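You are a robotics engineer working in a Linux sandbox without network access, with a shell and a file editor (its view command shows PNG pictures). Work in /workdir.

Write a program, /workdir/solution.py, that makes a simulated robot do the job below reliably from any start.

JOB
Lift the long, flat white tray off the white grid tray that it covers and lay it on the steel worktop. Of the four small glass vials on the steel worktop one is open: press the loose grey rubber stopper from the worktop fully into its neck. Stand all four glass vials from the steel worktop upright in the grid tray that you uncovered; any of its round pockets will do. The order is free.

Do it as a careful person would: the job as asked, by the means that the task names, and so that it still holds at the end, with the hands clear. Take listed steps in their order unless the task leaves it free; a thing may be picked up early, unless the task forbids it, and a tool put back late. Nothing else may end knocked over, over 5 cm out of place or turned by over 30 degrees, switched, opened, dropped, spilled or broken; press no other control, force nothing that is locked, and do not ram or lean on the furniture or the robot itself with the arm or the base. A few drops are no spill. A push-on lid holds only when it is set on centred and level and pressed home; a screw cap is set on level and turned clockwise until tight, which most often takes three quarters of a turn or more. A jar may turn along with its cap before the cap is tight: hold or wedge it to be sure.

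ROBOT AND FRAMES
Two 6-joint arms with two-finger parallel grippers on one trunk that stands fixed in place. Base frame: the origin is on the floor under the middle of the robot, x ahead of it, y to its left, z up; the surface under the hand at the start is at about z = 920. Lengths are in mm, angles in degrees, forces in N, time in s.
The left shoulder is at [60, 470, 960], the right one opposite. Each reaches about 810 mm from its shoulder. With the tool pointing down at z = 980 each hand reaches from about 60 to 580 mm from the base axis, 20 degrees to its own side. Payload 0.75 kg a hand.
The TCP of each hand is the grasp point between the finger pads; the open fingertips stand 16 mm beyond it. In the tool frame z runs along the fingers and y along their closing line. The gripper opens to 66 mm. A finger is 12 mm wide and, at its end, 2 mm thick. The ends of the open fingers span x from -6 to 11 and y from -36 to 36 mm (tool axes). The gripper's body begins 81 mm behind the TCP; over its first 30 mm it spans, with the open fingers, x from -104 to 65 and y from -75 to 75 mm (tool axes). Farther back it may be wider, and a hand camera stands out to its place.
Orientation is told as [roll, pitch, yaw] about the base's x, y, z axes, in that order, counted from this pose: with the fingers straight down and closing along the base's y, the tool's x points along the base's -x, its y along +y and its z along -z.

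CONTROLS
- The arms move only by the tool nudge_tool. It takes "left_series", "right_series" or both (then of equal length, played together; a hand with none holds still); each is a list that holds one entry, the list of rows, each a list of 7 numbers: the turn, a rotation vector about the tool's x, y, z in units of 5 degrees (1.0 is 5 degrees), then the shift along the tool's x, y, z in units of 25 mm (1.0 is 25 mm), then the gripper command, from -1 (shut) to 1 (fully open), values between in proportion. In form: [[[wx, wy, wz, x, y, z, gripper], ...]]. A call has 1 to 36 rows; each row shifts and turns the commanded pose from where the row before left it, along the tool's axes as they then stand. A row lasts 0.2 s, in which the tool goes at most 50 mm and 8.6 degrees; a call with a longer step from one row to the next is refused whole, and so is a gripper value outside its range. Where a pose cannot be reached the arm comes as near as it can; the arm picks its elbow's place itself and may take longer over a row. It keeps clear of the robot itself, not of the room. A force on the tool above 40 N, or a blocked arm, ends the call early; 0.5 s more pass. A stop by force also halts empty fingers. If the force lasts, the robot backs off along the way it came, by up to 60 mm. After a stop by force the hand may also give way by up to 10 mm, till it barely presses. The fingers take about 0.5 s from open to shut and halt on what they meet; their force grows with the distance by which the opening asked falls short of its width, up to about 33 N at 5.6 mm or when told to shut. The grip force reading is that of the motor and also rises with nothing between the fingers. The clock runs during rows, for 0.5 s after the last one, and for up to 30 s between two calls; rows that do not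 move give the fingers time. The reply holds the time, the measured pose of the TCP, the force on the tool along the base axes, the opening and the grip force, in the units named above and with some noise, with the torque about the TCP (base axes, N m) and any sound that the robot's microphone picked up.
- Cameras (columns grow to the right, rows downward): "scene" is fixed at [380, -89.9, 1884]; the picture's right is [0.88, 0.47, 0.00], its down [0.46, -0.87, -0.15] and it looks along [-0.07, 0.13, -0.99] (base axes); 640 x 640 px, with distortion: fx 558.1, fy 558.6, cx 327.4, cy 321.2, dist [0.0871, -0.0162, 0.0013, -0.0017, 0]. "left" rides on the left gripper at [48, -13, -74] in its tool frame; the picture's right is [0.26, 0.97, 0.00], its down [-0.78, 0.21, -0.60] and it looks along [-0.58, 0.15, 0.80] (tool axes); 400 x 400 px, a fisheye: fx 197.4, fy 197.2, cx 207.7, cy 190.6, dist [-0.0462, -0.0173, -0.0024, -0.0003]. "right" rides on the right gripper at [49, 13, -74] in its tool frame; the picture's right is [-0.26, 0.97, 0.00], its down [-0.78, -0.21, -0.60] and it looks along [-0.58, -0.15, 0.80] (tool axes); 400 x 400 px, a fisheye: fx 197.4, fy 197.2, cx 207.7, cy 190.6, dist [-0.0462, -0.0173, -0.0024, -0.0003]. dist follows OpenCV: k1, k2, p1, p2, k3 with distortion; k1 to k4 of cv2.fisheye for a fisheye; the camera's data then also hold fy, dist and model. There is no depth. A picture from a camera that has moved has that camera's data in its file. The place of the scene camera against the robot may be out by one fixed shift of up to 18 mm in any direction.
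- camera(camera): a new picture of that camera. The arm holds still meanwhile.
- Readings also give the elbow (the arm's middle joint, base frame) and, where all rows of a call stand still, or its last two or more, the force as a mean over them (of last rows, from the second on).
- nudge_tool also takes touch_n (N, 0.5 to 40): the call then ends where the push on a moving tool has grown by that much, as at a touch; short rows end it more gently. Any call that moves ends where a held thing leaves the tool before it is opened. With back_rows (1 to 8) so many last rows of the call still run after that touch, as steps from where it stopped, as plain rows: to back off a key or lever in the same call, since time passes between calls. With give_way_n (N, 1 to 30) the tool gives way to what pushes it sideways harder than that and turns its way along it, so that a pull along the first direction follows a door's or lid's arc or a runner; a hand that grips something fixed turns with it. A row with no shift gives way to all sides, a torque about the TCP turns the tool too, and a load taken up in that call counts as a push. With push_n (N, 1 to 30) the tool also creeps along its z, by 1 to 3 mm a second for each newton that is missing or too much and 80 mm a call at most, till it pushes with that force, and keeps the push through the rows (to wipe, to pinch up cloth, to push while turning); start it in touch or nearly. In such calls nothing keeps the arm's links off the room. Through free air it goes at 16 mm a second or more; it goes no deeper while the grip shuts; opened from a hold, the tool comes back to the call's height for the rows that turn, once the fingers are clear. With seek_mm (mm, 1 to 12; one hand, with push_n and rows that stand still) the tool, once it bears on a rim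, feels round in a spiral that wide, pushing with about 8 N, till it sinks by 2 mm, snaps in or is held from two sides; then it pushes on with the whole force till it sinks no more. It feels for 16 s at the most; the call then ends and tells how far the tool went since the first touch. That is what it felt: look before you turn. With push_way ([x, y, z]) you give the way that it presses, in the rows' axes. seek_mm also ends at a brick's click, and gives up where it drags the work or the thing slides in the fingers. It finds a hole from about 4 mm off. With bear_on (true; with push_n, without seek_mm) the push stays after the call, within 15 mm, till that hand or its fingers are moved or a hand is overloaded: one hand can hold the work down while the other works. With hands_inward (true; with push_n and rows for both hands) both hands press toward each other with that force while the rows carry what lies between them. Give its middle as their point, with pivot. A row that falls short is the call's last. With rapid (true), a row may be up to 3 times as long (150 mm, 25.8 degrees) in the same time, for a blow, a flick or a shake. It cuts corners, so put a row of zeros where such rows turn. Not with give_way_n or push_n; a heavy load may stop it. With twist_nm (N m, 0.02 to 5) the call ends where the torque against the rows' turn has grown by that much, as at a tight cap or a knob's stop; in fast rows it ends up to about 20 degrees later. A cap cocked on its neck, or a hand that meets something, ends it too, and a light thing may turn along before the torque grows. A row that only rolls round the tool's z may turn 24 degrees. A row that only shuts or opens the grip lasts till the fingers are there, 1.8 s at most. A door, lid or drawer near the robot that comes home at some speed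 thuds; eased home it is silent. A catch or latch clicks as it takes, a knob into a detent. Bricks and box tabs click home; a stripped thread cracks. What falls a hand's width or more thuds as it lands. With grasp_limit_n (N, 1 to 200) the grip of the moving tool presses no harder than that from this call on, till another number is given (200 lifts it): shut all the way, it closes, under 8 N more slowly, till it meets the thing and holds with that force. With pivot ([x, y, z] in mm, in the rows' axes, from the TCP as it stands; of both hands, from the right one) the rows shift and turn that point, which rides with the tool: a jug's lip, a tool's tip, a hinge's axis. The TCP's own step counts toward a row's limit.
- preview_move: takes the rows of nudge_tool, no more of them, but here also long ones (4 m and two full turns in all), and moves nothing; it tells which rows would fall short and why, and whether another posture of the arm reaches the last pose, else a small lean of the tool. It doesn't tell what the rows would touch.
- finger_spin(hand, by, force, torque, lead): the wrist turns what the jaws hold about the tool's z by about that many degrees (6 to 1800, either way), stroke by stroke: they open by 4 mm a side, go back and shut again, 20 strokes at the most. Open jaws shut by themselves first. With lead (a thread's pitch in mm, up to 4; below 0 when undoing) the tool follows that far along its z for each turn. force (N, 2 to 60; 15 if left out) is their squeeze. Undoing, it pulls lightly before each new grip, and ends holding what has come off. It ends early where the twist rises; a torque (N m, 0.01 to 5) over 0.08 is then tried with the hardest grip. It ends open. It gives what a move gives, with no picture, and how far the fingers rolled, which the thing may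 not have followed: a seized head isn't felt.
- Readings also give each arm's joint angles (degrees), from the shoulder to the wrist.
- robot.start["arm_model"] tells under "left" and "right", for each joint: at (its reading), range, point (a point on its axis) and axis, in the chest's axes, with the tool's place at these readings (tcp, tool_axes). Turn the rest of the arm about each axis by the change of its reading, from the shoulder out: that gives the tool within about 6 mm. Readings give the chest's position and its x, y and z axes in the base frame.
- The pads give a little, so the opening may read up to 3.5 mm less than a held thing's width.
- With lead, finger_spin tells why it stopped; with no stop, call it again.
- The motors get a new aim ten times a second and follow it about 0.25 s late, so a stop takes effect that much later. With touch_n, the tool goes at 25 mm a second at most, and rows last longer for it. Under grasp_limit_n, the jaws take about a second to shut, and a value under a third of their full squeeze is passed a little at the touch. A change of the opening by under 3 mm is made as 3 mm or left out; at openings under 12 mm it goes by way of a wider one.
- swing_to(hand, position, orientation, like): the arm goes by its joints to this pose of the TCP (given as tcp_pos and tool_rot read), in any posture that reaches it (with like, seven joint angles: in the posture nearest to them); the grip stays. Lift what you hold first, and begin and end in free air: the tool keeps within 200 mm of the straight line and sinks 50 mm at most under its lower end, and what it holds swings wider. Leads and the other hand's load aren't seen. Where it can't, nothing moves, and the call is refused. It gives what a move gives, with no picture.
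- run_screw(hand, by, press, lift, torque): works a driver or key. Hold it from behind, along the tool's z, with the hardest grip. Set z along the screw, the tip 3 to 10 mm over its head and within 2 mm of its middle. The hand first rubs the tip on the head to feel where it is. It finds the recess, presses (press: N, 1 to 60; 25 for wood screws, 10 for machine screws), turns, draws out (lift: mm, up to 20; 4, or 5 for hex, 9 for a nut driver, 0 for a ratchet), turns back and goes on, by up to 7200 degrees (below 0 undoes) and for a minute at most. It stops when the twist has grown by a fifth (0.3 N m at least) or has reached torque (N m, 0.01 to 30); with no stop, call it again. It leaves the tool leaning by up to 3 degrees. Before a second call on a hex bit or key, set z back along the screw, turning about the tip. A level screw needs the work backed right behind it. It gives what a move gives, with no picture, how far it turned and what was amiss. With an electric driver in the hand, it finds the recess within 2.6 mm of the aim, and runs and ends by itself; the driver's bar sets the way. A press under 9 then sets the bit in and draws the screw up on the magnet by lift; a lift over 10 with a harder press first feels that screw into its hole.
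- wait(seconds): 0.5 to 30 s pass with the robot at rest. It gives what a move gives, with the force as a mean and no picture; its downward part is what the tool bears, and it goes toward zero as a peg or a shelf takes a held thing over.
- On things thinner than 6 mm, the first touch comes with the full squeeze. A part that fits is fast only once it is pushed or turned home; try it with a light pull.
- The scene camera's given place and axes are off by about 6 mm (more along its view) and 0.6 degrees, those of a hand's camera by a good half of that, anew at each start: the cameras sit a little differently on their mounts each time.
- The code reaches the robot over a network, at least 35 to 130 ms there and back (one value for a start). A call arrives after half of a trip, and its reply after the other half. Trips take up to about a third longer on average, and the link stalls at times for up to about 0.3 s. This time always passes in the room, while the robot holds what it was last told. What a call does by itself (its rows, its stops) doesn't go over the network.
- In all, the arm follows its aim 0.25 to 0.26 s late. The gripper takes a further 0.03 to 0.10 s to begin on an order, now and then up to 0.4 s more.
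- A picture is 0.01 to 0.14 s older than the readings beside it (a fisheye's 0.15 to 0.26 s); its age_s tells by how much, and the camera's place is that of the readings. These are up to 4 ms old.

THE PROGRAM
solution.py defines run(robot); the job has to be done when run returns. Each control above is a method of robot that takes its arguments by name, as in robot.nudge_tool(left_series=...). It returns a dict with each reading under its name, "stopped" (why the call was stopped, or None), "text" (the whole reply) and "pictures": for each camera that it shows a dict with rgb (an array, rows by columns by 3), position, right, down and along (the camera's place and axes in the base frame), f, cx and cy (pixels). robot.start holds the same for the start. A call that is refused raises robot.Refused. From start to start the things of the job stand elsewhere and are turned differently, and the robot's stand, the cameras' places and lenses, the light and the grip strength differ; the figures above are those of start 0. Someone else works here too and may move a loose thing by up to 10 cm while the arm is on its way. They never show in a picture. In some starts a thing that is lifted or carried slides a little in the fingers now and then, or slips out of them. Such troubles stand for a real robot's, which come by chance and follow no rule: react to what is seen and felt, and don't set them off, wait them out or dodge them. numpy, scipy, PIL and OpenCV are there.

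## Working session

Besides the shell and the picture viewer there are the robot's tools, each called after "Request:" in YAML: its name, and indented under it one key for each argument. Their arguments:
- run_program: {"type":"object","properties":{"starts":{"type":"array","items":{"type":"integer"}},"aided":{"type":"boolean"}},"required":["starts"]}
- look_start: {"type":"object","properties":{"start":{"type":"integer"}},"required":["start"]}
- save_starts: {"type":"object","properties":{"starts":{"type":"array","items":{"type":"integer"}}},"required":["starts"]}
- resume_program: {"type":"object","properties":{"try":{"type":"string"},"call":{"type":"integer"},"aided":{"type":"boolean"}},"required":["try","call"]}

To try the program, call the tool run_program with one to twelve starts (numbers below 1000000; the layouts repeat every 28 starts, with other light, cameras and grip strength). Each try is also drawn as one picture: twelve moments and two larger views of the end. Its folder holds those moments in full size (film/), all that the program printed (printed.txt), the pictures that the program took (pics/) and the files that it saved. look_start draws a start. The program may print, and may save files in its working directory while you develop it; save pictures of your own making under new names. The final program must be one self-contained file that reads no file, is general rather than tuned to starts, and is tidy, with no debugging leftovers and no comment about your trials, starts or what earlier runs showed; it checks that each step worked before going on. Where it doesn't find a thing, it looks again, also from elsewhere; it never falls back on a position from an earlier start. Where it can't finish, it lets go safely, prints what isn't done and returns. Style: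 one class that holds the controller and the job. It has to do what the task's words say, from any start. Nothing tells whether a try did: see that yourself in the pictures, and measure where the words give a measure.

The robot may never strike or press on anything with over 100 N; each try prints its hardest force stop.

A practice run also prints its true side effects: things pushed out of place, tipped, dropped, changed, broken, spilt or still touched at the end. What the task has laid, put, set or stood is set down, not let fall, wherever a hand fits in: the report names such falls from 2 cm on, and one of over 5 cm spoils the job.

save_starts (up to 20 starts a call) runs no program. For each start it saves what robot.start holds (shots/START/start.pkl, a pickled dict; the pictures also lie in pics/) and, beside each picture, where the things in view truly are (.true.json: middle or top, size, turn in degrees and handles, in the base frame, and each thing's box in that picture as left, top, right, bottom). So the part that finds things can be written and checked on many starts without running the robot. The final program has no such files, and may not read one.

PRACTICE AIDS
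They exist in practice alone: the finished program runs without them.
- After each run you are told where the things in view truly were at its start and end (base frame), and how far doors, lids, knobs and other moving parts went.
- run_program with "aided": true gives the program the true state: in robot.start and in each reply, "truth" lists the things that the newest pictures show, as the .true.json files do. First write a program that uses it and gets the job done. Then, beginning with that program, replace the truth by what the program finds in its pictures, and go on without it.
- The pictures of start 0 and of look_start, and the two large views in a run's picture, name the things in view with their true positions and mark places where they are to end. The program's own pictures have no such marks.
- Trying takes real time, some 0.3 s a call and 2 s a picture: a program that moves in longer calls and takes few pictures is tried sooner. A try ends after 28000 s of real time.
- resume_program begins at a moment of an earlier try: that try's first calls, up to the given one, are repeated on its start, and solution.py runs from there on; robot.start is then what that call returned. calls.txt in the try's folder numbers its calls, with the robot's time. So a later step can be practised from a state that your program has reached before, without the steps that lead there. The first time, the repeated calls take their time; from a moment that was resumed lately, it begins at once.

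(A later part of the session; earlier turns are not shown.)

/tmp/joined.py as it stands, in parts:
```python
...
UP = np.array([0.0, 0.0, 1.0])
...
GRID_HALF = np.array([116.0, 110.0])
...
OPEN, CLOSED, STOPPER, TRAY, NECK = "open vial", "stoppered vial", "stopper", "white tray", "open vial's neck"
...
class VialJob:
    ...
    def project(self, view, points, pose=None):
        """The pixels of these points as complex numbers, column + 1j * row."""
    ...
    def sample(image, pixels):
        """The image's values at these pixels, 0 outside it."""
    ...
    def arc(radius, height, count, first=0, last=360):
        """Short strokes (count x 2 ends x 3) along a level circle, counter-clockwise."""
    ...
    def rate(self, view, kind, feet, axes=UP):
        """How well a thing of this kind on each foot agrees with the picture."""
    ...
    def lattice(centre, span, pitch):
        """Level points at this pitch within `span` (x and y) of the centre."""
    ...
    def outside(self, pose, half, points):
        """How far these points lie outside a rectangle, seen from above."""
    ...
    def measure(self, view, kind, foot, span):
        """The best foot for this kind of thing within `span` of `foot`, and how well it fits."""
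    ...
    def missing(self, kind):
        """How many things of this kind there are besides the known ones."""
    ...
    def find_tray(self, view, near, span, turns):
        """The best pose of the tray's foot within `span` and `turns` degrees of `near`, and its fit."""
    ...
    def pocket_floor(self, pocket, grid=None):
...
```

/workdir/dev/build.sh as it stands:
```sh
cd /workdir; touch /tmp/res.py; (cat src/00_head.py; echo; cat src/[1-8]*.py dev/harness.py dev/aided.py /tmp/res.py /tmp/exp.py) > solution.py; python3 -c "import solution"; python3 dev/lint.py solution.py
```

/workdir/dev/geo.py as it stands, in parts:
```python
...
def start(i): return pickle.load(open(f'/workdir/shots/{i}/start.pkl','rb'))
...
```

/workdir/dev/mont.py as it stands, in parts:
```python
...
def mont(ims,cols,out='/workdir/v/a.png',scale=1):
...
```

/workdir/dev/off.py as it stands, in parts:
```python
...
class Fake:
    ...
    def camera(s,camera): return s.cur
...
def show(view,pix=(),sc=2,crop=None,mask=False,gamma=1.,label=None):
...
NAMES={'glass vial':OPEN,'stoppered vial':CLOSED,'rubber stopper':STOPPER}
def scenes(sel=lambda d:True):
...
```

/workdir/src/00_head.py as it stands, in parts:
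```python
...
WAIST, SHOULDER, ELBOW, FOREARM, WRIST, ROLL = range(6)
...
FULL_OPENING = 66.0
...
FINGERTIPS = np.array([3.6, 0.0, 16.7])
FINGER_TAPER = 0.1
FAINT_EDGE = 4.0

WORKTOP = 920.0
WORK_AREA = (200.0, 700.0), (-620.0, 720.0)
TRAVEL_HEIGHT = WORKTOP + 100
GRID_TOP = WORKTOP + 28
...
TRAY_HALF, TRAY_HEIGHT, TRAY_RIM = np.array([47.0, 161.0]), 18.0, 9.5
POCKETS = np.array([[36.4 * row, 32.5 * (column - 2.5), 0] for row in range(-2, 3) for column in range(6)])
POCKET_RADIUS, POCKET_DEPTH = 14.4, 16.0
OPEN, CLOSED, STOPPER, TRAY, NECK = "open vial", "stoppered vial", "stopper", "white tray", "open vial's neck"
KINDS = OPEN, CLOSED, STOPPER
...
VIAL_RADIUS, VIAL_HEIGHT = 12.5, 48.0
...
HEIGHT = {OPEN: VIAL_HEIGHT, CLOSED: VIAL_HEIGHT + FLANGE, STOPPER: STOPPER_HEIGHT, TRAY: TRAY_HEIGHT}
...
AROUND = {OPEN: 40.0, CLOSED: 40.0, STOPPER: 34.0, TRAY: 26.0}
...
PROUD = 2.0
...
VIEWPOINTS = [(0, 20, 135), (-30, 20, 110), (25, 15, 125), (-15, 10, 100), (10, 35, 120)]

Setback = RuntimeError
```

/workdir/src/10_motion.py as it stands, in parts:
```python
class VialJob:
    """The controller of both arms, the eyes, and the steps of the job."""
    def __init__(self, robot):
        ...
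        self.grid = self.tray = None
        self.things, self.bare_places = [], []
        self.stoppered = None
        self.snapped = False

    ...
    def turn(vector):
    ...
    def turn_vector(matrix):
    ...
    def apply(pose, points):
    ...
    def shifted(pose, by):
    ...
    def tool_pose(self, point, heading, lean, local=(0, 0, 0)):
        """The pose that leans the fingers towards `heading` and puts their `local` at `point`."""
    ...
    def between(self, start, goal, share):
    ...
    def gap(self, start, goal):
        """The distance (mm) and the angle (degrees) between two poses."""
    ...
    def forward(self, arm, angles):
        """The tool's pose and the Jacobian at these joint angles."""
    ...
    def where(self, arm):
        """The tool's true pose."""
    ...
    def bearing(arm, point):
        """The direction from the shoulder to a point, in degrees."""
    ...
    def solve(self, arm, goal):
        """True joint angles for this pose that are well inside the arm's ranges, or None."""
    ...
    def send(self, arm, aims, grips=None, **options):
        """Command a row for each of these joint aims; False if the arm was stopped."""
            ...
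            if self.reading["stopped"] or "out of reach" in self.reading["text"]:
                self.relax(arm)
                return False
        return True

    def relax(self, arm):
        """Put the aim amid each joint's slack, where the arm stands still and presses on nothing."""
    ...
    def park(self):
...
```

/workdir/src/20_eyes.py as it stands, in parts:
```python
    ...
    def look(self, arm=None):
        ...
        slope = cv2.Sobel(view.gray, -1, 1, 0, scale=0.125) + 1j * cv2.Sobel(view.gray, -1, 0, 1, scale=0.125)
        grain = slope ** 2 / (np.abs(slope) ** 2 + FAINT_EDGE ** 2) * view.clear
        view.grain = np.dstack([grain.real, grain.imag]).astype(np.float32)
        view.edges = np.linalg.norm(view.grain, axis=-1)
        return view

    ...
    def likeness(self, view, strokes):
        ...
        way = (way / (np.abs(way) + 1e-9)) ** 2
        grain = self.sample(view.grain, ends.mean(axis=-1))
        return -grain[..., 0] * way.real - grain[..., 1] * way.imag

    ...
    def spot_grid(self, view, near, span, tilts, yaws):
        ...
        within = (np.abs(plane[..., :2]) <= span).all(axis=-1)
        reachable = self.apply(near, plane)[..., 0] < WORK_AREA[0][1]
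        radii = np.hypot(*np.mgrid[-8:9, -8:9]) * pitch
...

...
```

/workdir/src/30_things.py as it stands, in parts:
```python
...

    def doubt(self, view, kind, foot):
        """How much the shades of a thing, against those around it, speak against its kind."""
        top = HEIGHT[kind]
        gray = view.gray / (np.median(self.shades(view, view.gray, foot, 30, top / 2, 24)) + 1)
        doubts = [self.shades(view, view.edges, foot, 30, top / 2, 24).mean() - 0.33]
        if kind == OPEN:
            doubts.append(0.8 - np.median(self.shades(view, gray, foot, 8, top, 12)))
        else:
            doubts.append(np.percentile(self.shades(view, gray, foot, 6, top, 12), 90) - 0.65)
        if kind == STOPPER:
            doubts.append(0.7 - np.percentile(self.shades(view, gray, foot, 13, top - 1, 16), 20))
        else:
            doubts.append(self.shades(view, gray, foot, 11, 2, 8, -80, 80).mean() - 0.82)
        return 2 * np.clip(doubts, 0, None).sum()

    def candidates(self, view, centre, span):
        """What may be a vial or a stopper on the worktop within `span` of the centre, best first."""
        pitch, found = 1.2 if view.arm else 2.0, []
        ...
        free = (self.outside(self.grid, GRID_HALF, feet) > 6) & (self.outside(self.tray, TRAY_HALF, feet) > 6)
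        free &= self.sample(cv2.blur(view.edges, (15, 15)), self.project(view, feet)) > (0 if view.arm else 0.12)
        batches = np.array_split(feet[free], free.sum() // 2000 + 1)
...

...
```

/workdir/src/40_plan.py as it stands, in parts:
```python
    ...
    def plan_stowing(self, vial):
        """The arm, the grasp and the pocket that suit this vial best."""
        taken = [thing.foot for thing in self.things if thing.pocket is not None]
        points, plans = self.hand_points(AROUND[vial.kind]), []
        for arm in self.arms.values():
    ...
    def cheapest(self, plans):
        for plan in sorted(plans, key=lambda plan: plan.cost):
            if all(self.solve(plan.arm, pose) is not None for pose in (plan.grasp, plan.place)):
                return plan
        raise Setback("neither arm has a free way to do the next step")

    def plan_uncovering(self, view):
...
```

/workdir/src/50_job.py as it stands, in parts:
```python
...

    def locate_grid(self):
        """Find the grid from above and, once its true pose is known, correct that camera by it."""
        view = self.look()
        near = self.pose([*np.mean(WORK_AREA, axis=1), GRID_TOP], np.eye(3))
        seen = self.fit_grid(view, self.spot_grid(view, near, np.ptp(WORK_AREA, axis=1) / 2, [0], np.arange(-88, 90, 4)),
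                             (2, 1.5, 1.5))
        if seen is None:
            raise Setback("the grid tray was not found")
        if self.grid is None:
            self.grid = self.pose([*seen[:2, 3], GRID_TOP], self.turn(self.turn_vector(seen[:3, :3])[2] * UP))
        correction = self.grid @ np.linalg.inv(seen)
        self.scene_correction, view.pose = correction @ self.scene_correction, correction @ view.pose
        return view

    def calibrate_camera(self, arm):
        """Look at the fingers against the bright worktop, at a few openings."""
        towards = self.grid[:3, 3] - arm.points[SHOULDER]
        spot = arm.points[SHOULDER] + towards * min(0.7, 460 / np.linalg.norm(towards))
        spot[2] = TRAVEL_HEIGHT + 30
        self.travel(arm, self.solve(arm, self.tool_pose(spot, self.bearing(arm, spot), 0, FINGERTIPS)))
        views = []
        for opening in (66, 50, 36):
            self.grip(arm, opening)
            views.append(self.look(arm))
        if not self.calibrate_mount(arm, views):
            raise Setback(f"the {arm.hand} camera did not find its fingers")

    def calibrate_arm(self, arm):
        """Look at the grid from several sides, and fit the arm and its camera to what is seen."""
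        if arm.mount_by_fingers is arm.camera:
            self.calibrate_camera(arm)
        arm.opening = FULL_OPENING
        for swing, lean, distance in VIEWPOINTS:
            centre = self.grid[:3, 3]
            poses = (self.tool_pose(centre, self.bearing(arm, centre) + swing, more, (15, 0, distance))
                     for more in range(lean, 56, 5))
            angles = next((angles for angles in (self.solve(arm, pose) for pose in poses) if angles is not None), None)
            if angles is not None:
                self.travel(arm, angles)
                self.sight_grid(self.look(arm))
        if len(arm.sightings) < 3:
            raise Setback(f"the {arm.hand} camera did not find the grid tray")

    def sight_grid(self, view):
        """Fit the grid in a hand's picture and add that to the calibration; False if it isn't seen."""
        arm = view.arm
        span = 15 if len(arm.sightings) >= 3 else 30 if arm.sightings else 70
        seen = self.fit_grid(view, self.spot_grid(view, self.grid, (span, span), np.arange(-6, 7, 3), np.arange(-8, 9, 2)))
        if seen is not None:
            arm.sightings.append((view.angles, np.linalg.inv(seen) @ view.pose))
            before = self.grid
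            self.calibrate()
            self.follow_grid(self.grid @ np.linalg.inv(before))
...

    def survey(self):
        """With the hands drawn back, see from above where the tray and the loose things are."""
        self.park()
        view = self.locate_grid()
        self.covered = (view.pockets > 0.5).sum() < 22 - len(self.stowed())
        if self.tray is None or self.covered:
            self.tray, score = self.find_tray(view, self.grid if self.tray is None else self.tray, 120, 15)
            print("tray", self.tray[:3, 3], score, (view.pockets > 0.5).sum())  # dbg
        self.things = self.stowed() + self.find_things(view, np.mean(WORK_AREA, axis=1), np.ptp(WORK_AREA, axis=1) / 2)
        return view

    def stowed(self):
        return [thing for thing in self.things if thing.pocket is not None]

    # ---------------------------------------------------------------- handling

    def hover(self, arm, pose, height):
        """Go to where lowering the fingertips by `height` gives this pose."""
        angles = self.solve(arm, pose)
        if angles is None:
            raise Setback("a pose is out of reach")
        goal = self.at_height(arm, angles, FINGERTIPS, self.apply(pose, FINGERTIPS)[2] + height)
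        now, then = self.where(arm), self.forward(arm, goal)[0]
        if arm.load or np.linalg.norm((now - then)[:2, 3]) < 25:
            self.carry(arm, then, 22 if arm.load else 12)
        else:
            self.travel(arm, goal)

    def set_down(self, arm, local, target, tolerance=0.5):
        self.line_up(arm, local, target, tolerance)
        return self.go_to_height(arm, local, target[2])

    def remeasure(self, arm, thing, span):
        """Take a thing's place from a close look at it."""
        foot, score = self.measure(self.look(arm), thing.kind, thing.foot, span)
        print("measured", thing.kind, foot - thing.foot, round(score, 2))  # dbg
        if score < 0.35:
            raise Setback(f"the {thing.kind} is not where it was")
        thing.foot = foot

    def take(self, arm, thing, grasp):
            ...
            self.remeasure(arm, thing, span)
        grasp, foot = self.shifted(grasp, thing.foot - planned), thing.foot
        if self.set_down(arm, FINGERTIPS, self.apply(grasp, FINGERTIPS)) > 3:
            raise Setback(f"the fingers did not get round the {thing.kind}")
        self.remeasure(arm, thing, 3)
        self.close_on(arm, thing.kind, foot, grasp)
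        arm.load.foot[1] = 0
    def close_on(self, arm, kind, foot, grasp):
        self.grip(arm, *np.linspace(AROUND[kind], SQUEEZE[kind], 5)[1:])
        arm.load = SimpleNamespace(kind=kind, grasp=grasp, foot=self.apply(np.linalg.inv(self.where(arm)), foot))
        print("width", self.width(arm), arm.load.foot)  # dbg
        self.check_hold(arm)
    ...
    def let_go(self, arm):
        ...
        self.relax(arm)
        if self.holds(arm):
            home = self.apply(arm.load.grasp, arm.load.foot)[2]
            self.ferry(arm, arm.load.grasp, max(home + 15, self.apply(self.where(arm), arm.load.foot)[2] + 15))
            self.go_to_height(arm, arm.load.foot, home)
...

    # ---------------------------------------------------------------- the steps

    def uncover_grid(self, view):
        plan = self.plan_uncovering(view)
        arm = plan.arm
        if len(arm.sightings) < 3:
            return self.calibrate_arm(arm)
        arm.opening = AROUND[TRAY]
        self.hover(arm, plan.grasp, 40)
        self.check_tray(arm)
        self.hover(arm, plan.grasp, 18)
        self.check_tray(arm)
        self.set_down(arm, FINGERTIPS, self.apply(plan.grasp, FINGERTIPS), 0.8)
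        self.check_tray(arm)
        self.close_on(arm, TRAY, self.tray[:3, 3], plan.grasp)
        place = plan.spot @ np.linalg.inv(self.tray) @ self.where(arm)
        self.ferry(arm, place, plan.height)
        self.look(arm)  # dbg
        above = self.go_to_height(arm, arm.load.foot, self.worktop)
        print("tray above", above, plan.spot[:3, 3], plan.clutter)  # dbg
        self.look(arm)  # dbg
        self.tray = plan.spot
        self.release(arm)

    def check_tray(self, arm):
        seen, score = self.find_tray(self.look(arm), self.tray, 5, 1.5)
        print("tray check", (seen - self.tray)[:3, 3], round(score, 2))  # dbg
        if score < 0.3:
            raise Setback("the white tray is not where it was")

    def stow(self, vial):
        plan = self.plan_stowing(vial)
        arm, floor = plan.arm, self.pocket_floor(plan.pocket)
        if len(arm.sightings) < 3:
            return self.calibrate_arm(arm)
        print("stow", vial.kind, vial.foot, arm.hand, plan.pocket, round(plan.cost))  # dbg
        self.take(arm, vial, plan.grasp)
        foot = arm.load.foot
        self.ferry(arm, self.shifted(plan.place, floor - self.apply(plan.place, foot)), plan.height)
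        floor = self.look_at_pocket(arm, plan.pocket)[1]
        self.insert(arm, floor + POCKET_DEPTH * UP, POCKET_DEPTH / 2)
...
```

```bash
cd /workdir && python3 - <<'E'
p='src/30_things.py'; s=open(p).read()
a=s.index('    def doubt('); b=s.index('    def candidates(')
s=s[:a]+'''    def doubt(self, view, kind, foot):
        """How much the shades of a thing, against those around it, speak against its kind."""
        top = HEIGHT[kind]
        around = np.median(self.shades(view, view.gray, foot, 30, top / 2, 24)) + 1
        light = np.sqrt(around * view.white)
        doubts = [self.shades(view, view.edges, foot, 30, top / 2, 24).mean() - 0.36]
        if kind == OPEN:
            doubts.append(1.5 * (0.67 - np.median(self.shades(view, view.gray, foot, 8, top, 12)) / light))
        else:
            doubts.append(1.5 * (np.percentile(self.shades(view, view.gray, foot, 6, top, 12), 90) / light - 0.53))
        if kind == STOPPER:
            doubts.append(0.7 - np.percentile(self.shades(view, view.gray, foot, 13, top - 1, 16), 20) / around)
        else:
            doubts.append(self.shades(view, view.gray, foot, 11, 2, 8, -80, 80).mean() / light - 0.68)
        return 2 * np.clip(doubts, 0, None).sum()

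'''+s[b:]
s=s.replace("> (0 if view.arm else 0.12)","> (0 if view.arm else 0.14)")
open(p,'w').write(s)
p='src/20_eyes.py'; s=open(p).read()
s=s.replace('''        grain = slope ** 2 / (np.abs(slope) ** 2 + FAINT_EDGE ** 2) * view.clear
''','''        faint = np.maximum(2.5, cv2.GaussianBlur(view.gray, (0, 0), 8) / 40)
        grain = slope ** 2 / (np.abs(slope) ** 2 + faint ** 2) * view.clear
''').replace('''        view.edges = np.linalg.norm(view.grain, axis=-1)
''','''        view.edges, view.white = np.abs(grain).astype(np.float32), np.percentile(view.gray, 98)
''')
open(p,'w').write(s)
p='src/00_head.py'; s=open(p).read(); s=s.replace("FAINT_EDGE = 4.0\n",""); open(p,'w').write(s)
E
cat > dev/t_find.py <<'E'
exec(open('/workdir/dev/off.py').read())
t0=time.time(); N=0; lo={k:[] for k in KINDS}; hi={k:[] for k in KINDS}; ims=[]
part=int(sys.argv[1])
for n,(d,J,v) in enumerate(scenes()):
    if (d['parked'] and n%4>1) or n%2!=part: continue
    N+=1
    tr=[(k,f) for k,f in d['tr'] if d['parked'] or not (np.percentile(J.shades(v,v.gray,f,22,20,24),10)<0.6*np.percentile(J.shades(v,v.gray,f,22,20,24),80) or np.median(J.shades(v,v.gray,f,30,20,24))<75)]
    hid=[f for k,f in d['tr'] if not any(f is g for _,g in tr)]
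    C=[c for c in J.candidates(v,np.mean(WORK_AREA,axis=1),np.ptp(WORK_AREA,axis=1)/2) if all(np.linalg.norm(c.foot-h)>30 for h in hid)]
    J.candidates=lambda *a:C
    J.things=[]; J.missing=lambda k:sum(kk==k for kk,f in tr)+(k==STOPPER)-sum(t.kind==k for t in J.things)
    J.find_things(v,0,0); del J.candidates
    msg=[]
    for k,f in tr:
        m=[t for t in J.things if t.kind==k and np.linalg.norm(t.foot-f)<6]
        if m: lo[k].append(m[0].score); m[0].ok=True
        else: msg.append(f'MISS {k} {f[:2]}')
    for t in J.things:
        if not hasattr(t,'ok'):
            hi[t.kind].append(t.score)
            if t.score>0.62: msg.append(f'false {t.kind} {(t.foot)[:2].round()} {t.score:.2f}')
    if msg: print(d['run'],msg)
print((time.time()-t0)/N)
for k in KINDS: print(k,len(lo[k]),np.percentile(lo[k],[0,5,50]),'false',len(hi[k]),np.sort(hi[k])[::-1][:6])
E
export OMP_NUM_THREADS=1; python3 dev/t_find.py 0 > /tmp/o0 & python3 dev/t_find.py 1 >/tmp/o1; wait; cat /tmp/o0 /tmp/o1
```

```text
2.1390286728187844
open vial 41 [ 0.61  0.66  0.74] false 0 []
stoppered vial 143 [ 0.72  0.79  0.87] false 0 []
stopper 42 [ 0.78  0.84  0.91] false 21 [ 0.57  0.56  0.53  0.53  0.51  0.51]
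2.043531764228389
open vial 40 [ 0.63  0.66  0.73] false 0 []
stoppered vial 135 [ 0.54  0.81  0.87] false 0 []
stopper 45 [ 0.82  0.84  0.92] false 20 [ 0.6   0.54  0.53  0.53  0.49  0.48]
```

```bash
cd /workdir && cat > /tmp/a.py <<'E'
exec(open('/workdir/dev/off.py').read())
out={}; ims=[]
for n,(d,J,v) in enumerate(scenes(lambda d:d['parked'])):
    if J.outside(J.grid,GRID_HALF,J.tray[:3,3])<0: continue
    fl=np.array([J.pocket_floor(p) for p in range(30)])
    lab=['empty']*30
    for t in d['T']:
        if t['name'] in NAMES and t['foot_top_z'][0]>926:
            p=np.linalg.norm(fl[:,:2]-t['centre'][:2],axis=1).argmin()
            if NAMES[t['name']]==STOPPER: lab[p]=CLOSED
            elif lab[p]!=CLOSED: lab[p]=NAMES[t['name']]
    disc=np.vstack([J.arc(r,48,n) for r,n in ((3,6),(6,12),(8,16),(10,18),(12,20))]).mean(1)
    P=J.sample(v.gray,J.project(v,fl[:,None]+disc)); P=P/np.median(P)
    dif=np.abs(P-np.median(P,axis=0)).mean(1)
    top=np.percentile(J.sample(v.gray,J.project(v,fl[:,None]+J.arc(6,51,12).mean(1))),90,axis=1)/v.white
    for p in range(30):
        near=min([np.linalg.norm(fl[p]-fl[q]) for q in range(30) if q!=p and lab[q]!='empty'],default=99)<50
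        out.setdefault(lab[p]+('_near' if near and lab[p]=='empty' else ''),[]).append((dif[p],dif[p]/np.median(dif),top[p],J.rate(v,OPEN,fl[p]),J.rate(v,CLOSED,fl[p])))
        if lab[p]==OPEN and n%5==0: q=J.project(v,fl[p]+30*UP); ims.append(show(v,sc=3,crop=(q.real-35,q.imag-35,q.real+35,q.imag+35),label='%s %.2f'%(d['run'][4:],dif[p])))
for k,R in out.items(): print(k.ljust(15),len(R),*np.percentile(R,[0,50,99,100],axis=0).T)
mont(ims,6)
E
python3 /tmp/a.py
```

```text
stoppered vial  163 [ 0.1   0.19  0.37  0.38] [ 1.1   1.7   3.76  3.92] [ 0.34  0.45  1.    1.  ] [ 0.15  0.58  0.75  0.75] [ 0.14  0.66  0.83  0.84]
empty_near      535 [ 0.06  0.11  0.19  0.19] [ 0.61  1.04  1.62  1.66] [ 0.49  0.7   1.    1.01] [ 0.18  0.57  0.67  0.69] [ 0.17  0.58  0.74  0.76]
empty           1088 [ 0.03  0.1   0.19  0.23] [ 0.19  0.91  1.52  1.65] [ 0.48  0.71  1.    1.  ] [ 0.16  0.56  0.69  0.71] [ 0.16  0.56  0.78  0.79]
open vial       14 [ 0.14  0.17  0.22  0.22] [ 1.36  1.51  1.8   1.81] [ 0.45  0.69  0.82  0.82] [ 0.37  0.58  0.72  0.73] [ 0.41  0.58  0.67  0.68]
```

View /workdir/v/a.png

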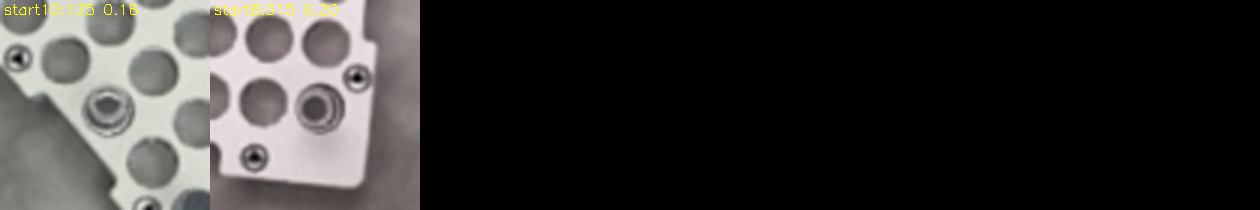

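```bash
cd /workdir && cat > /tmp/a.py <<'E'
exec(open('/workdir/dev/off.py').read())
out={}; ims=[]
for n,(d,J,v) in enumerate(scenes(lambda d:d['parked'])):
    if J.outside(J.grid,GRID_HALF,J.tray[:3,3])<0: continue
    fl=np.array([J.pocket_floor(p) for p in range(30)])
    lab=['empty']*30
    for t in d['T']:
        if t['name'] in NAMES and t['foot_top_z'][0]>926:
            p=np.linalg.norm(fl[:,:2]-t['centre'][:2],axis=1).argmin()
            if t.get('tilt',0)>20: lab[p]='tipped'
            elif NAMES[t['name']]==STOPPER: lab[p]=CLOSED
            elif lab[p]!=CLOSED: lab[p]=NAMES[t['name']]
    if 'tipped' in lab: continue
    disc=np.vstack([J.arc(r,10,n) for r,n in ((3,6),(5.5,12),(8,16),(10,20))]).mean(1)
    E=J.sample(v.edges,J.project(v,fl[:,None]+disc)).mean(1)
    disc=np.vstack([J.arc(r,40,n) for r,n in ((3,6),(6,12),(9,16),(11,20))]).mean(1)
    for p in range(30):
        near=min([np.linalg.norm(fl[p]-fl[q]) for q in range(30) if q!=p and lab[q]!='empty'],default=99)<50
        f,s=J.measure(v,CLOSED,fl[p],2.5) if lab[p]!='empty' or p%7==0 else (fl[p],0)
        top=np.percentile(J.shades(v,v.gray,f,5,51,12),75)/v.white
        out.setdefault(lab[p]+('_near' if near and lab[p]=='empty' else ''),[]).append((E[p],E[p]-np.median(E),top,s))
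        if (lab[p]==CLOSED and (top>.48 or E[p]<.3) or lab[p]=='empty' and E[p]>.3) and len(ims)<24: q=J.project(v,fl[p]+30*UP); ims.append(show(v,[J.project(v,f+51*UP)],sc=3,crop=(q.real-30,q.imag-30,q.real+30,q.imag+30),label='%s %s %.2f %.2f'%(d['run'][9:],lab[p][:2],E[p],top)))
for k,R in out.items(): print(k.ljust(15),len(R),*np.percentile(R,[0,3,50,99,100],axis=0).T)
if ims: mont(ims,6)
E
python3 /tmp/a.py
```

```text
stoppered vial  163 [ 0.4   0.44  0.62  0.9   0.9 ] [-0.11 -0.07  0.11  0.42  0.43] [ 0.34  0.35  0.42  1.    1.  ] [ 0.23  0.34  0.7   0.86  0.88]
empty_near      535 [ 0.29  0.39  0.52  0.65  0.67] [-0.19 -0.11 -0.    0.09  0.09] [ 0.45  0.48  0.62  0.99  1.  ] [ 0.    0.    0.    0.72  0.74]
empty           1088 [ 0.34  0.41  0.53  0.64  0.66] [-0.13 -0.07 -0.    0.1   0.12] [ 0.43  0.45  0.63  0.99  1.  ] [ 0.    0.    0.    0.77  0.79]
open vial       14 [ 0.76  0.76  0.84  0.9   0.9 ] [ 0.2   0.21  0.26  0.42  0.42] [ 0.46  0.46  0.7   0.84  0.85] [ 0.49  0.5   0.66  0.73  0.74]
```

View /workdir/v/a.png

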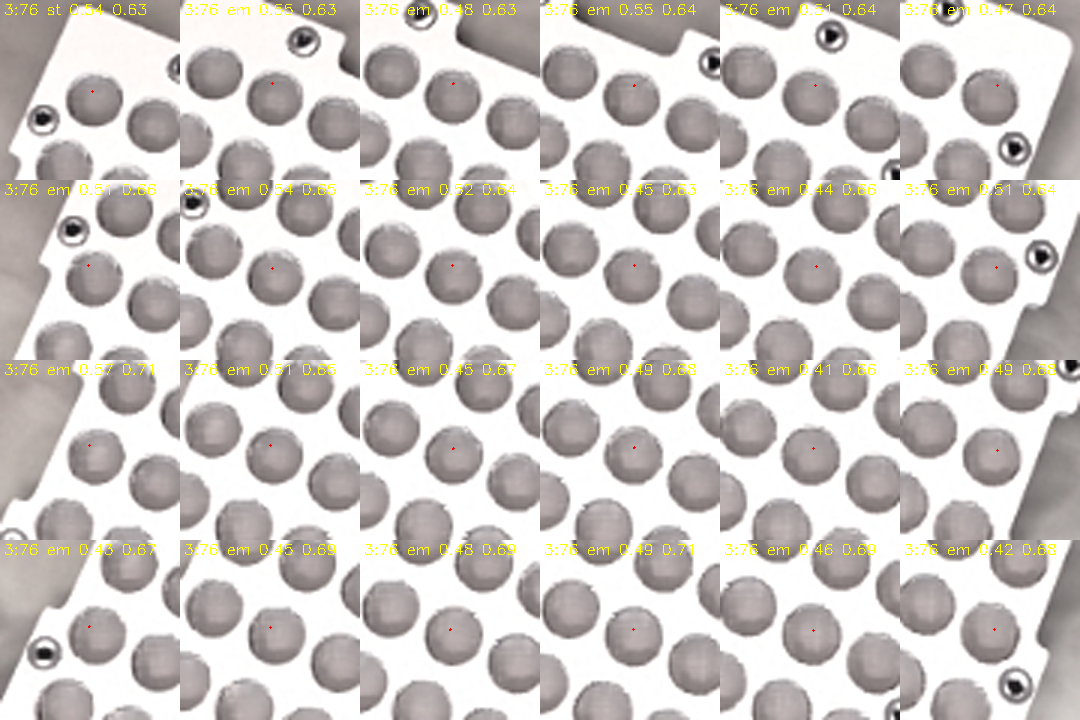

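```bash
cd /workdir && cat > /tmp/a.py <<'E'
exec(open('/workdir/dev/off.py').read())
out={}; ims=[]; ref={}
for n,(d,J,v) in enumerate(scenes(lambda d:d['parked'])):
    if J.outside(J.grid,GRID_HALF,J.tray[:3,3])<0: continue
    fl=np.array([J.pocket_floor(p) for p in range(30)])
    lab=['empty']*30
    for t in d['T']:
        if t['name'] in NAMES and t['foot_top_z'][0]>926:
            D=np.linalg.norm(fl[:,:2]-t['centre'][:2],axis=1); p=D.argmin()
            if t.get('tilt',0)>20: lab[p]='tipped'
            elif D[p]>10: continue
            elif NAMES[t['name']]==STOPPER: lab[p]=CLOSED
            elif lab[p]!=CLOSED: lab[p]=NAMES[t['name']]
    if 'tipped' in lab: continue
    disc=np.vstack([J.arc(r,40,n) for r,n in ((3,6),(6,12),(8,16),(10,20))]).mean(1)
    P=J.sample(v.gray,J.project(v,fl[:,None]+disc))/v.white
    key=d['run'].split(':')[0]
    if key not in ref: ref[key]=P; continue
    D=P-ref[key]; E=np.abs(D).mean(1); E2=D.std(1)
    for p in range(30):
        near=min([np.linalg.norm(fl[p]-fl[q]) for q in range(30) if q!=p and lab[q]!='empty'],default=99)<50
        f,s=J.measure(v,CLOSED,fl[p],2) if lab[p]!='empty' or p%7==0 else (fl[p],0)
        top=np.percentile(J.shades(v,v.gray,fl[p],5,51,12),75)/v.white; sd=np.ptp(J.shades(v,v.gray,fl[p],5,51,12))/v.white
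        out.setdefault(lab[p]+('_near' if near and lab[p]=='empty' else ''),[]).append((E[p],E2[p],top,sd))
        if lab[p]==OPEN and len(ims)<24: q=J.project(v,fl[p]+30*UP); ims.append(show(v,[J.project(v,f+51*UP)],sc=3,crop=(q.real-20,q.imag-20,q.real+20,q.imag+20),label='%s %.2f %.2f'%(d['run'][9:],E[p],top)))
np.set_printoptions(precision=3)
for k,R in out.items(): print(k.ljust(15),len(R),*np.percentile(R,[0,50,99,100],axis=0).T)
if ims: mont(ims,7)
E
python3 /tmp/a.py
```

```text
open vial       36 [ 0.098  0.127  0.176  0.176] [ 0.111  0.132  0.207  0.208] [ 0.365  0.705  0.791  0.792] [ 0.065  0.365  0.505  0.507]
empty_near      374 [ 0.002  0.011  0.051  0.054] [ 0.003  0.011  0.037  0.04 ] [ 0.46   0.613  0.977  0.994] [ 0.021  0.174  0.559  0.562]
empty           1068 [ 0.002  0.005  0.028  0.04 ] [ 0.002  0.006  0.034  0.05 ] [ 0.431  0.644  0.993  0.998] [ 0.028  0.176  0.55   0.584]
stoppered vial  82 [ 0.127  0.167  0.268  0.268] [ 0.085  0.132  0.253  0.253] [ 0.337  0.375  0.421  0.423] [ 0.012  0.022  0.039  0.041]
```

```bash
cd /workdir && python3 - <<'E'
p='src/50_job.py'; s=open(p).read()
a=s.index('    def locate_grid('); b=s.index('    def calibrate_camera(')
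s=s[:a]+'''    def locate_grid(self):
        """Find the grid from above. As long as it stands where it stood, that corrects the camera."""
        view, reaches = self.look(), (3, 2, 1.5, 1.5)
        seen = self.fit_grid(view, self.grid, reaches)
        if seen is None:
            middle = self.pose([*WORK_CENTRE, GRID_TOP], np.eye(3))
            seen = self.fit_grid(view, self.spot_grid(view, middle, WORK_HALF, [0], np.arange(-88, 90, 4)), reaches)
        if seen is None:
            raise Setback("the grid tray was not found")
        sight = seen[:3, 3] - view.pose[:3, 3]
        centre = seen[:3, 3] + sight / sight[2] * ((GRID_TOP if self.grid is None else self.grid[2, 3]) - seen[2, 3])
        level = self.pose(centre, self.turn(self.turn_vector(seen[:3, :3])[2] * UP))
        if self.grid is None:
            self.grid = level
        elif (np.array(self.gap(self.grid, level)) > (3, 1)).any():
            print("GRID MOVED", self.gap(self.grid, level))  # dbg
            self.move_grid(level)
        correction = self.grid @ np.linalg.inv(seen)
        self.scene_correction, view.pose = correction @ self.scene_correction, correction @ view.pose
        return view

    def move_grid(self, pose):
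        """Take note that the grid has been shifted, with the vials in it."""
        for arm in self.arms.values():
            arm.sightings = [(angles, np.linalg.inv(pose) @ self.grid @ camera) for angles, camera in arm.sightings]
        self.grid = pose
        for vial in self.stowed():
            vial.foot = self.pocket_floor(vial.pocket)

'''+s[b:]
a=s.index('    def calibrate_arm('); b=s.index('    def sight_grid(')
s=s[:a]+'''    def calibrate_arm(self, arm):
        """Look at the grid from several sides, and fit the arm and its camera to what is seen."""
        if arm.mount_by_fingers is arm.camera:
            self.calibrate_camera(arm)
        for swing, lean, distance in VIEWPOINTS:
            if self.peer(arm, self.grid[:3, 3], swing, lean, (15, 0, distance)):
                self.sight_grid(self.look(arm))
        if not self.calibrated(arm):
            raise Setback(f"the {arm.hand} camera did not find the grid tray")

    @staticmethod
    def calibrated(arm):
        return len(arm.sightings) >= 3

    def peer(self, arm, point, swing, lean, local):
        """Bring the open hand to where this point lies at its `local`; False if it can't reach."""
        for more in range(lean, 56, 5):
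            angles = self.solve(arm, self.tool_pose(point, self.bearing(arm, point) + swing, more, local))
            if angles is not None:
                arm.opening = FULL_OPENING
                self.travel(arm, angles)
                return True
        return False

'''+s[b:]
s=s.replace("span = 15 if len(arm.sightings) >= 3 else","span = 15 if self.calibrated(arm) else")
s=s.replace("if len(arm.sightings) < 3:\n            return self.calibrate_arm","if not self.calibrated(arm):\n            return self.calibrate_arm")
a=s.index('    def survey('); b=s.index('    def stowed(')
s=s[:a]+'''    def survey(self):
        """With the hands drawn back, see from above how the job stands and where everything is."""
        self.park()
        view = self.locate_grid()
        self.locate_tray(view)
        if not self.covered():
            self.check_pockets(view)
        self.things = self.stowed()
        self.find_things(view, WORK_CENTRE, WORK_HALF)
        print("survey", [(t.kind[:9], t.foot[:2].round().tolist(), t.pocket, round(float(t.score), 2)) for t in self.things])  # dbg
        return view

    def locate_tray(self, view):
        self.tray, score = self.find_tray(view, self.grid if self.tray is None else self.tray, 120, 15)
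        print("tray", self.tray[:3, 3], round(score, 2), (view.pockets > 0.5).sum())  # dbg
        if score < 0.4:
            raise Setback("the white tray was not found")

    def covered(self):
        return self.tray is None or self.tray[2, 3] > self.worktop + 10

    def check_pockets(self, view):
        """Forget the vials that don't show in their pockets, and a stopper that doesn't show on its vial."""
        floors = self.pocket_floor(np.arange(len(POCKETS)))
        disc = np.vstack([self.arc(radius, 40, 2 * radius) for radius in (3, 6, 8, 10)]).mean(axis=1)
        shades = self.sample(view.gray, self.project(view, floors[:, None] + disc)) / view.white
        if self.empty_pockets is None:
            self.empty_pockets = shades
        change = np.abs(shades - self.empty_pockets).mean(axis=1)
        print("filled", [(v.pocket, change[v.pocket].round(2)) for v in self.stowed()], np.sort(change)[-1 - len(self.stowed())].round(2))  # dbg
        for vial in self.stowed():
            if change[vial.pocket] < 0.065:
                print("LOST", vial.kind)  # dbg
                self.things = [thing for thing in self.things if thing is not vial]
        if self.stoppered:
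            feet = self.lattice(self.stoppered.foot, 2, 1).reshape(-1, 3)
            top = min(np.percentile(self.shades(view, view.gray, foot, 6.5, HEIGHT[CLOSED], 16), 90) for foot in feet)
            print("capped", round(top / view.white, 2))  # dbg
            if top > 0.52 * view.white:
                self.stoppered.kind, self.stoppered, self.snapped = OPEN, None, False

    def search(self, kinds):
        """Go over the worktop with the hands' cameras until a thing of these kinds is seen."""
        for along in (-200, 200, -380, 380):
            spot = np.r_[self.grid[:2, 3] + [0, along], self.worktop]
            arm = min(self.arms.values(), key=lambda arm: np.linalg.norm(spot - arm.points[SHOULDER]))
            self.park()
            if not self.calibrated(arm):
                self.calibrate_arm(arm)
            if self.peer(arm, spot, 0, 0, self.apply(arm.mount, [0, 0, 260])):
                self.find_things(self.look(arm), spot, (180, 130))
                if self.loose(kinds):
                    return self.park()
        raise Setback(f"no loose {' or '.join(kinds)} was found")

    def loose(self, kinds):
        return [thing for thing in self.things if thing.pocket is None and thing.kind in kinds]

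'''+s[b:]
s=s.replace('''        if score < 0.35:
            raise Setback(f"the {thing.kind} is not where it was")
''','''        if score < 0.35:
            self.bare_places.append(thing.foot)
            raise Setback(f"the {thing.kind} is not where it was")
''')
s=s.replace('''        grasp, foot = self.shifted(grasp, thing.foot - planned), thing.foot
''','''        grasp = self.shifted(grasp, thing.foot - planned)
''').replace("self.close_on(arm, thing.kind, foot, grasp)","self.close_on(arm, thing.kind, thing.foot, grasp)")
a=s.index('    # ---------------------------------------------------------------- the steps')
s=s[:a]+'''    # ---------------------------------------------------------------- the steps

    def uncover_grid(self, view):
        plan = self.plan_uncovering(view)
        arm = plan.arm
        if not self.calibrated(arm):
            return self.calibrate_arm(arm)
        arm.opening = AROUND[TRAY]
        for height in (40, 18):
            self.hover(arm, plan.grasp, height)
        self.check_tray()
        if self.set_down(arm, FINGERTIPS, self.apply(plan.grasp, FINGERTIPS), 0.8) > 2.5:
            raise Setback("the fingers did not get round the white tray's wall")
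        self.check_tray()
        self.close_on(arm, TRAY, self.tray[:3, 3], plan.grasp)
        miss = np.linalg.inv(plan.grasp) @ self.where(arm)
        for pose in (*plan.way, self.shifted(plan.place, 6 * UP)):
            self.carry(arm, pose @ miss)
            self.check_hold(arm)
            self.look(arm)  # dbg
        above = self.go_to_height(arm, arm.load.foot, self.worktop)
        print("tray above", above, plan.spot[:3, 3], plan.clutter)  # dbg
        self.look(arm)  # dbg
        self.tray = plan.spot
        self.release(arm)

    def check_tray(self):
        seen, score = self.find_tray(self.look(), self.tray, 60, 9)
        print("tray check", self.gap(seen, self.tray), round(score, 2))  # dbg
        if (np.array(self.gap(seen, self.tray)) > (3, 2)).any():
            raise Setback("the white tray is not where it was")

    def stow_next(self):
        """Stow the first vial for which there is a free way: the open one, then the nearest."""
        vials = self.loose((OPEN, CLOSED))
        vials.sort(key=lambda vial: (vial.kind != OPEN, np.linalg.norm(vial.foot - self.grid[:3, 3])))
        for vial in vials:
            plan = self.plan_stowing(vial)
            if plan:
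                return self.stow(vial, plan) if self.calibrated(plan.arm) else self.calibrate_arm(plan.arm)
            self.bare_places.append(vial.foot)
        raise Setback("neither arm has a free way to a vial")

    def stow(self, vial, plan):
        arm, floor = plan.arm, self.pocket_floor(plan.pocket)
        print("stow", vial.kind, vial.foot, arm.hand, plan.pocket, round(plan.cost))  # dbg
        self.take(arm, vial, plan.grasp)
        self.ferry(arm, self.shifted(plan.place, floor - self.apply(plan.place, arm.load.foot)), plan.height)
        floor = self.look_at_pocket(arm, plan.pocket)[1]
        self.insert(arm, floor + POCKET_DEPTH * UP, POCKET_DEPTH / 2)
        above = self.go_to_height(arm, arm.load.foot, floor[2])
        print("above floor", round(above, 1))  # dbg
        vial.pocket, vial.foot = plan.pocket, self.pocket_floor(plan.pocket)
        self.used_pockets.append(plan.pocket)
        self.release(arm)

    def look_at_pocket(self, arm, pocket):
        """A hand's picture, and the middle of the pocket's floor by the pockets that it shows."""
        view = self.look(arm)
        seen = self.fit_grid(view, self.grid)
        floor = self.pocket_floor(pocket, seen)
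        print("pocket", floor - self.pocket_floor(pocket), (view.pockets > .5).sum())  # dbg
        if seen is None or np.linalg.norm(floor - self.pocket_floor(pocket)) > 5:
            raise Setback("the grid tray is not where it was")
        return view, floor

    def insert_stopper(self):
        stopper, vial = self.loose([STOPPER])[0], next(vial for vial in self.stowed() if vial.kind == OPEN)
        plan = self.plan_stoppering(stopper, vial)
        if not plan:
            self.bare_places.append(stopper.foot)
            raise Setback("neither arm has a free way to take the stopper to the vial")
        arm, lip = plan.arm, vial.foot + VIAL_HEIGHT * UP
        if not self.calibrated(arm):
            return self.calibrate_arm(arm)
        print("stopper", stopper.foot, arm.hand, round(plan.cost))  # dbg
        self.take(arm, stopper, plan.grasp)
        self.ferry(arm, self.shifted(plan.place, lip - self.apply(plan.place, arm.load.foot)), lip[2] + 24)
        view, floor = self.look_at_pocket(arm, vial.pocket)
        foot, score = self.measure(view, NECK, floor, 2)
        print("vial", foot - floor, round(score, 2))  # dbg
        self.measure_load(view)
        self.insert(arm, foot + VIAL_HEIGHT * UP, (plan.place[:3, :3] @ (FINGERTIPS - arm.load.foot))[2])
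        self.release(arm)
        vial.kind, self.stoppered, self.snapped = CLOSED, vial, False

    def measure_load(self, view):
        """Take from a picture how far ahead or back the load sits between the fingers."""
        load = view.arm.load
        feet = load.foot + np.outer(np.arange(-3, 3.1, 0.1), np.cross([0, 1, 0], load.axis))
        scores = self.rate(view, load.kind, self.apply(view.tool, feet), view.tool[:3, :3] @ load.axis)
        print("in hand", feet[scores.argmax()] - load.foot, scores.max().round(2))  # dbg
        if scores.max() > 0.35:
            load.foot = feet[scores.argmax()]

    def press_stopper(self):
        """Press with the shut fingertips until the stopper snaps home."""
        vial, top = self.stoppered, (HEIGHT[CLOSED] + PROUD) * UP
        plan = self.plan_visit(vial, vial.foot + top)
        if not plan:
            raise Setback("neither arm has a free way to press the stopper")
        arm, tip = plan.arm, FINGERTIPS + [min(4.5, 0.45 * plan.lean), 0, 0]
        if not self.calibrated(arm):
            return self.calibrate_arm(arm)
        arm.opening = AROUND[STOPPER]
        self.hover(arm, self.shifted(plan.place, vial.foot + top - self.apply(plan.place, tip)), 16)
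        view, floor = self.look_at_pocket(arm, vial.pocket)
        foot, score = self.measure(view, CLOSED, floor + PROUD * UP, 2.5)
        print("rests", foot - floor, round(score, 2))  # dbg
        self.grip(arm, 0)
        self.set_down(arm, tip, foot + (HEIGHT[CLOSED] + 1) * UP)
        outward = (foot - arm.points[SHOULDER]) * [1, 1, 0]
        way = self.forward(arm, arm.aim)[0][:3, :3].T @ (-UP - 0.12 * outward / np.linalg.norm(outward))
        for force in (22, 26, 30):
            if not self.snapped:
                self.send(arm, [arm.aim] * 6, push_n=force, push_way=way.tolist())
                print("press", force, self.snapped, self.apply(self.where(arm), tip) - foot)  # dbg
        self.relax(arm)
        self.release(arm)
        if not self.snapped:
            raise Setback("the stopper did not snap home")

    def left_to_do(self):
        parts = {"the white tray is not laid on the worktop": self.covered(),
                 f"only {len(self.stowed())} of the four vials stand in the grid": len(self.stowed()) < 4,
                 "the stopper is not pressed home": not (self.stoppered and self.snapped)}
        return [text for text, left in parts.items() if left]

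    def step(self, view):
        """Do the next thing that is left."""
        can_stopper = any(vial.kind == OPEN for vial in self.stowed())
        if self.covered():
            self.uncover_grid(view)
        elif self.stoppered and not self.snapped:
            self.press_stopper()
        elif self.loose((OPEN, CLOSED)):
            self.stow_next()
        elif can_stopper and self.loose([STOPPER]):
            self.insert_stopper()
        else:
            self.search([kind for kind in KINDS if self.missing(kind) > 0])
            self.step(view)

    def work(self):
        """Look and do the next step, over and over; after a setback, first put down what is held."""
        setbacks = 0
        for arm in self.arms.values():
            self.relax(arm)
        for round_ in range(ROUNDS + 1):
            try:
                for arm in self.arms.values():
                    self.let_go(arm)
                view = self.survey()
                if not self.left_to_do() or setbacks >= SETBACKS or round_ == ROUNDS:
                    break
                self.step(view)
            except (Setback, self.robot.Refused) as setback:
                print("Setback:", setback)
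                self.look()  # dbg
                setbacks += 1
                if setbacks > SETBACKS + 1:
                    break
        for text in self.left_to_do():
            print("Not done:", text)
'''
s=s.replace('''        arm.load = SimpleNamespace(kind=kind, grasp=grasp, foot=self.apply(np.linalg.inv(self.where(arm)), foot))
''','''        into_hand = np.linalg.inv(self.where(arm))
        arm.load = SimpleNamespace(kind=kind, grasp=grasp, foot=self.apply(into_hand, foot), axis=into_hand[:3, 2])
''')
s=s.replace('''        self.relax(arm)
        if self.holds(arm):
            home''','''        if self.holds(arm):
            self.relax(arm)
            home''')
open(p,'w').write(s)

p='src/40_plan.py'; s=open(p).read()
s=s.replace('''        taken = [thing.foot for thing in self.things if thing.pocket is not None]
''','''        taken = self.pocket_floor(self.used_pockets)
''')
s=s.replace('''        for plan in sorted(plans, key=lambda plan: plan.cost):
            if all(self.solve(plan.arm, pose) is not None for pose in (plan.grasp, plan.place)):
                return plan
        raise Setback("neither arm has a free way to do the next step")
''','''        """The best of these plans whose poses are all in reach, or None."""
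        for plan in sorted(plans, key=lambda plan: plan.cost):
            poses = plan.grasp, plan.place, *getattr(plan, "way", ())
            if all(self.solve(plan.arm, pose) is not None for pose in poses):
                return plan
        return None
''')
a=s.index('                grain = self.sample(view.grain')
s=s[:a]+'''                pixels = self.project(view, self.apply(spot, footprint))
                clutter = (self.sample(view.edges, pixels) > 0.7).mean()
                unseen = 1 - self.sample(view.clear, pixels).mean()
                room = min([self.outside(spot, TRAY_HALF, thing.foot) for thing in self.things], default=np.inf)
                passes = all(self.outside(self.between(self.tray, spot, share), TRAY_HALF, thing.foot) > 30
                             for share in np.linspace(0, 1, 15) for thing in self.things if thing.kind != STOPPER)
                cost = 3000 * clutter + 100 * unseen + 0.02 * abs(along) + 0.5 * max(0, 110 - room) + 40 * (not passes)
                height = self.grid[2, 3] + (16 if passes else 42)
                way = [self.shifted(pose, (height - pose[2, 3]) * UP) for pose in (self.tray, spot)]
                if room > 35:
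                    plans += [SimpleNamespace(cost=cost + 0.5 * lean, arm=arm, grasp=self.tray @ pinch, spot=spot,
                                              place=spot @ pinch, way=[pose @ pinch for pose in way], clutter=clutter)
                              for arm in self.arms.values() for lean, pinch in pinches]
        return self.cheapest(plans)
'''
open(p,'w').write(s)
p='src/50_job.py'; s=open(p).read()
s=s.replace('''        plan = self.plan_uncovering(view)
''','''        plan = self.plan_uncovering(view)
        if not plan:
            raise Setback("neither arm can take the white tray to a bare place")
''')
open(p,'w').write(s)
p='src/00_head.py'; s=open(p).read()
s=s.replace("WORK_AREA = (200.0, 700.0), (-620.0, 720.0)\n","WORK_CENTRE, WORK_HALF = np.array([450.0, 50.0]), np.array([250.0, 670.0])\n")
s=s.replace("\nSetback = RuntimeError","ROUNDS, SETBACKS = 30, 8\n\nSetback = RuntimeError")
open(p,'w').write(s)
p='src/20_eyes.py'; s=open(p).read()
s=s.replace("< WORK_AREA[0][1]","< WORK_CENTRE[0] + WORK_HALF[0]")
open(p,'w').write(s)
p='src/10_motion.py'; s=open(p).read()
s=s.replace('''        self.things, self.bare_places = [], []
        self.stoppered = None
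''','''        self.things, self.bare_places, self.used_pockets = [], [], []
        self.empty_pockets = self.stoppered = None
''')
open(p,'w').write(s)
E
sed -i 's/np.mean(WORK_AREA,axis=1),np.ptp(WORK_AREA,axis=1)\/2/WORK_CENTRE,WORK_HALF/' dev/*.py
cat > /tmp/a.py <<'E'
exec(open('/workdir/dev/off.py').read())
ims=[]
for n,(d,J,v) in enumerate(scenes(lambda d:not d['parked'])):
    J.things=[SimpleNamespace(kind=k,foot=f,pocket=None) for k,f in d['tr']]; J.arms=VialJob(Fake(start(int(d['run'][1:])))).arms
    t=time.time(); p=J.plan_uncovering(v)
    print(d['run'],None if not p else (p.arm.hand[0],(p.spot[:2,3]-J.grid[:2,3]).round().tolist(),round(p.cost),round(p.clutter*3000),round(p.way[0][2,3]-p.grasp[2,3])),end=' | ' if n%3<2 else '\n')
print(time.time()-t)
E
python3 /tmp/a.py
```

```text
s0 ('l', [-70.0, 440.0], 77, 69, 16) | s1 ('l', [-70.0, 380.0], 16, 7, 16) | s2 ('l', [-70.0, 360.0], 31, 2, 16)
s3 ('l', [-70.0, 360.0], 38, 3, 16) | s4 ('l', [-70.0, 420.0], 59, 51, 16) | s5 ('l', [-70.0, 440.0], 59, 50, 16)
s6 ('l', [-70.0, 360.0], 47, 9, 16) | s7 ('l', [-70.0, 360.0], 83, 16, 16) | s8 ('l', [0.0, 460.0], 176, 79, 42)
s9 ('l', [-70.0, 380.0], 15, 7, 16) | s10 ('l', [-70.0, 440.0], 56, 37, 16) | s11 ('l', [-70.0, 360.0], 36, 1, 16)
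s12 ('l', [-70.0, 440.0], 82, 73, 16) | s13 ('l', [-70.0, 400.0], 78, 21, 16) | s14 ('l', [-70.0, 360.0], 86, 13, 16)
s15 ('l', [-70.0, 460.0], 117, 102, 16) | s16 ('l', [-70.0, 360.0], 10, 1, 16) | s17 ('l', [-70.0, 380.0], 71, 21, 16)
s18 ('l', [-70.0, 380.0], 24, 16, 16) | s19 ('l', [-70.0, 420.0], 63, 32, 16) | s20 ('l', [-70.0, 360.0], 30, 2, 16)
s21 ('l', [-35.0, 420.0], 92, 70, 16) | s22 ('l', [-70.0, 460.0], 88, 78, 16) | s23 ('l', [-70.0, 400.0], 47, 39, 16)
s24 ('l', [-70.0, 420.0], 17, 8, 16) | s25 ('l', [-70.0, 380.0], 13, 5, 16) | s26 ('l', [0.0, 460.0], 124, 74, 16)
s27 ('l', [-70.0, 360.0], 7, 0, 16) | s100 ('l', [-70.0, 360.0], 24, 9, 16) | s101 ('l', [-70.0, 360.0], 30, 7, 16)
s102 ('l', [-70.0, 420.0], 44, 35, 16) | s103 ('l', [-70.0, 360.0], 36, 1, 16) | s104 ('l', [-70.0, 360.0], 36, 0, 16)
s105 ('l', [-70.0, 380.0], 11, 4, 16) | s106 ('l', [-70.0, 360.0], 18, 1, 16) | s107 ('l', [-70.0, 400.0], 34, 26, 16)
s108 ('l', [-70.0, 420.0], 75, 60, 16) | s109 ('l', [-35.0, 460.0], 136, 109, 16) | s110 ('l', [-70.0, 440.0], 67, 59, 16)
s111 ('l', [-70.0, 420.0], 76, 68, 16) | s112 ('l', [0.0, 440.0], 96, 72, 16) | s113 ('l', [-70.0, 420.0], 65, 57, 16)
s114 ('l', [-70.0, 360.0], 44, 0, 16) | s115 ('l', [-70.0, 360.0], 30, 0, 16) | s116 ('l', [-70.0, 360.0], 84, 12, 16)
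s117 ('l', [-35.0, 360.0], 74, 6, 16) | s118 ('l', [-70.0, 360.0], 48, 0, 16) | s119 ('l', [-70.0, 420.0], 86, 31, 16)
s120 ('l', [-70.0, 380.0], 51, 0, 42) | s121 ('l', [-70.0, 440.0], 51, 39, 16) | s122 ('l', [-70.0, 380.0], 90, 21, 16)
s123 ('l', [-35.0, 360.0], 96, 19, 16) | s124 ('l', [-70.0, 380.0], 11, 0, 16) | s125 ('l', [-70.0, 360.0], 71, 17, 16)
s126 ('l', [-70.0, 420.0], 60, 40, 16) | s127 ('l', [-70.0, 360.0], 34, 8, 16) | s128 ('l', [-70.0, 400.0], 34, 26, 16)
s129 ('l', [-70.0, 360.0], 25, 4, 16) | s130 ('l', [-70.0, 400.0], 49, 39, 16) | s131 ('l', [-70.0, 360.0], 36, 2, 16)
s132 ('l', [-70.0, 440.0], 114, 105, 16) | s133 ('l', [-70.0, 420.0], 66, 15, 16) | s134 ('l', [-70.0, 380.0], 84, 17, 16)
s135 ('l', [-70.0, 360.0], 38, 2, 16) | s136 ('l', [-70.0, 420.0], 79, 71, 16) | s137 ('l', [-70.0, 360.0], 38, 0, 16)
s138 ('l', [-70.0, 360.0], 87, 6, 16) | s139 ('l', [-70.0, 440.0], 30, 21, 16) | 0.23455548286437988
```

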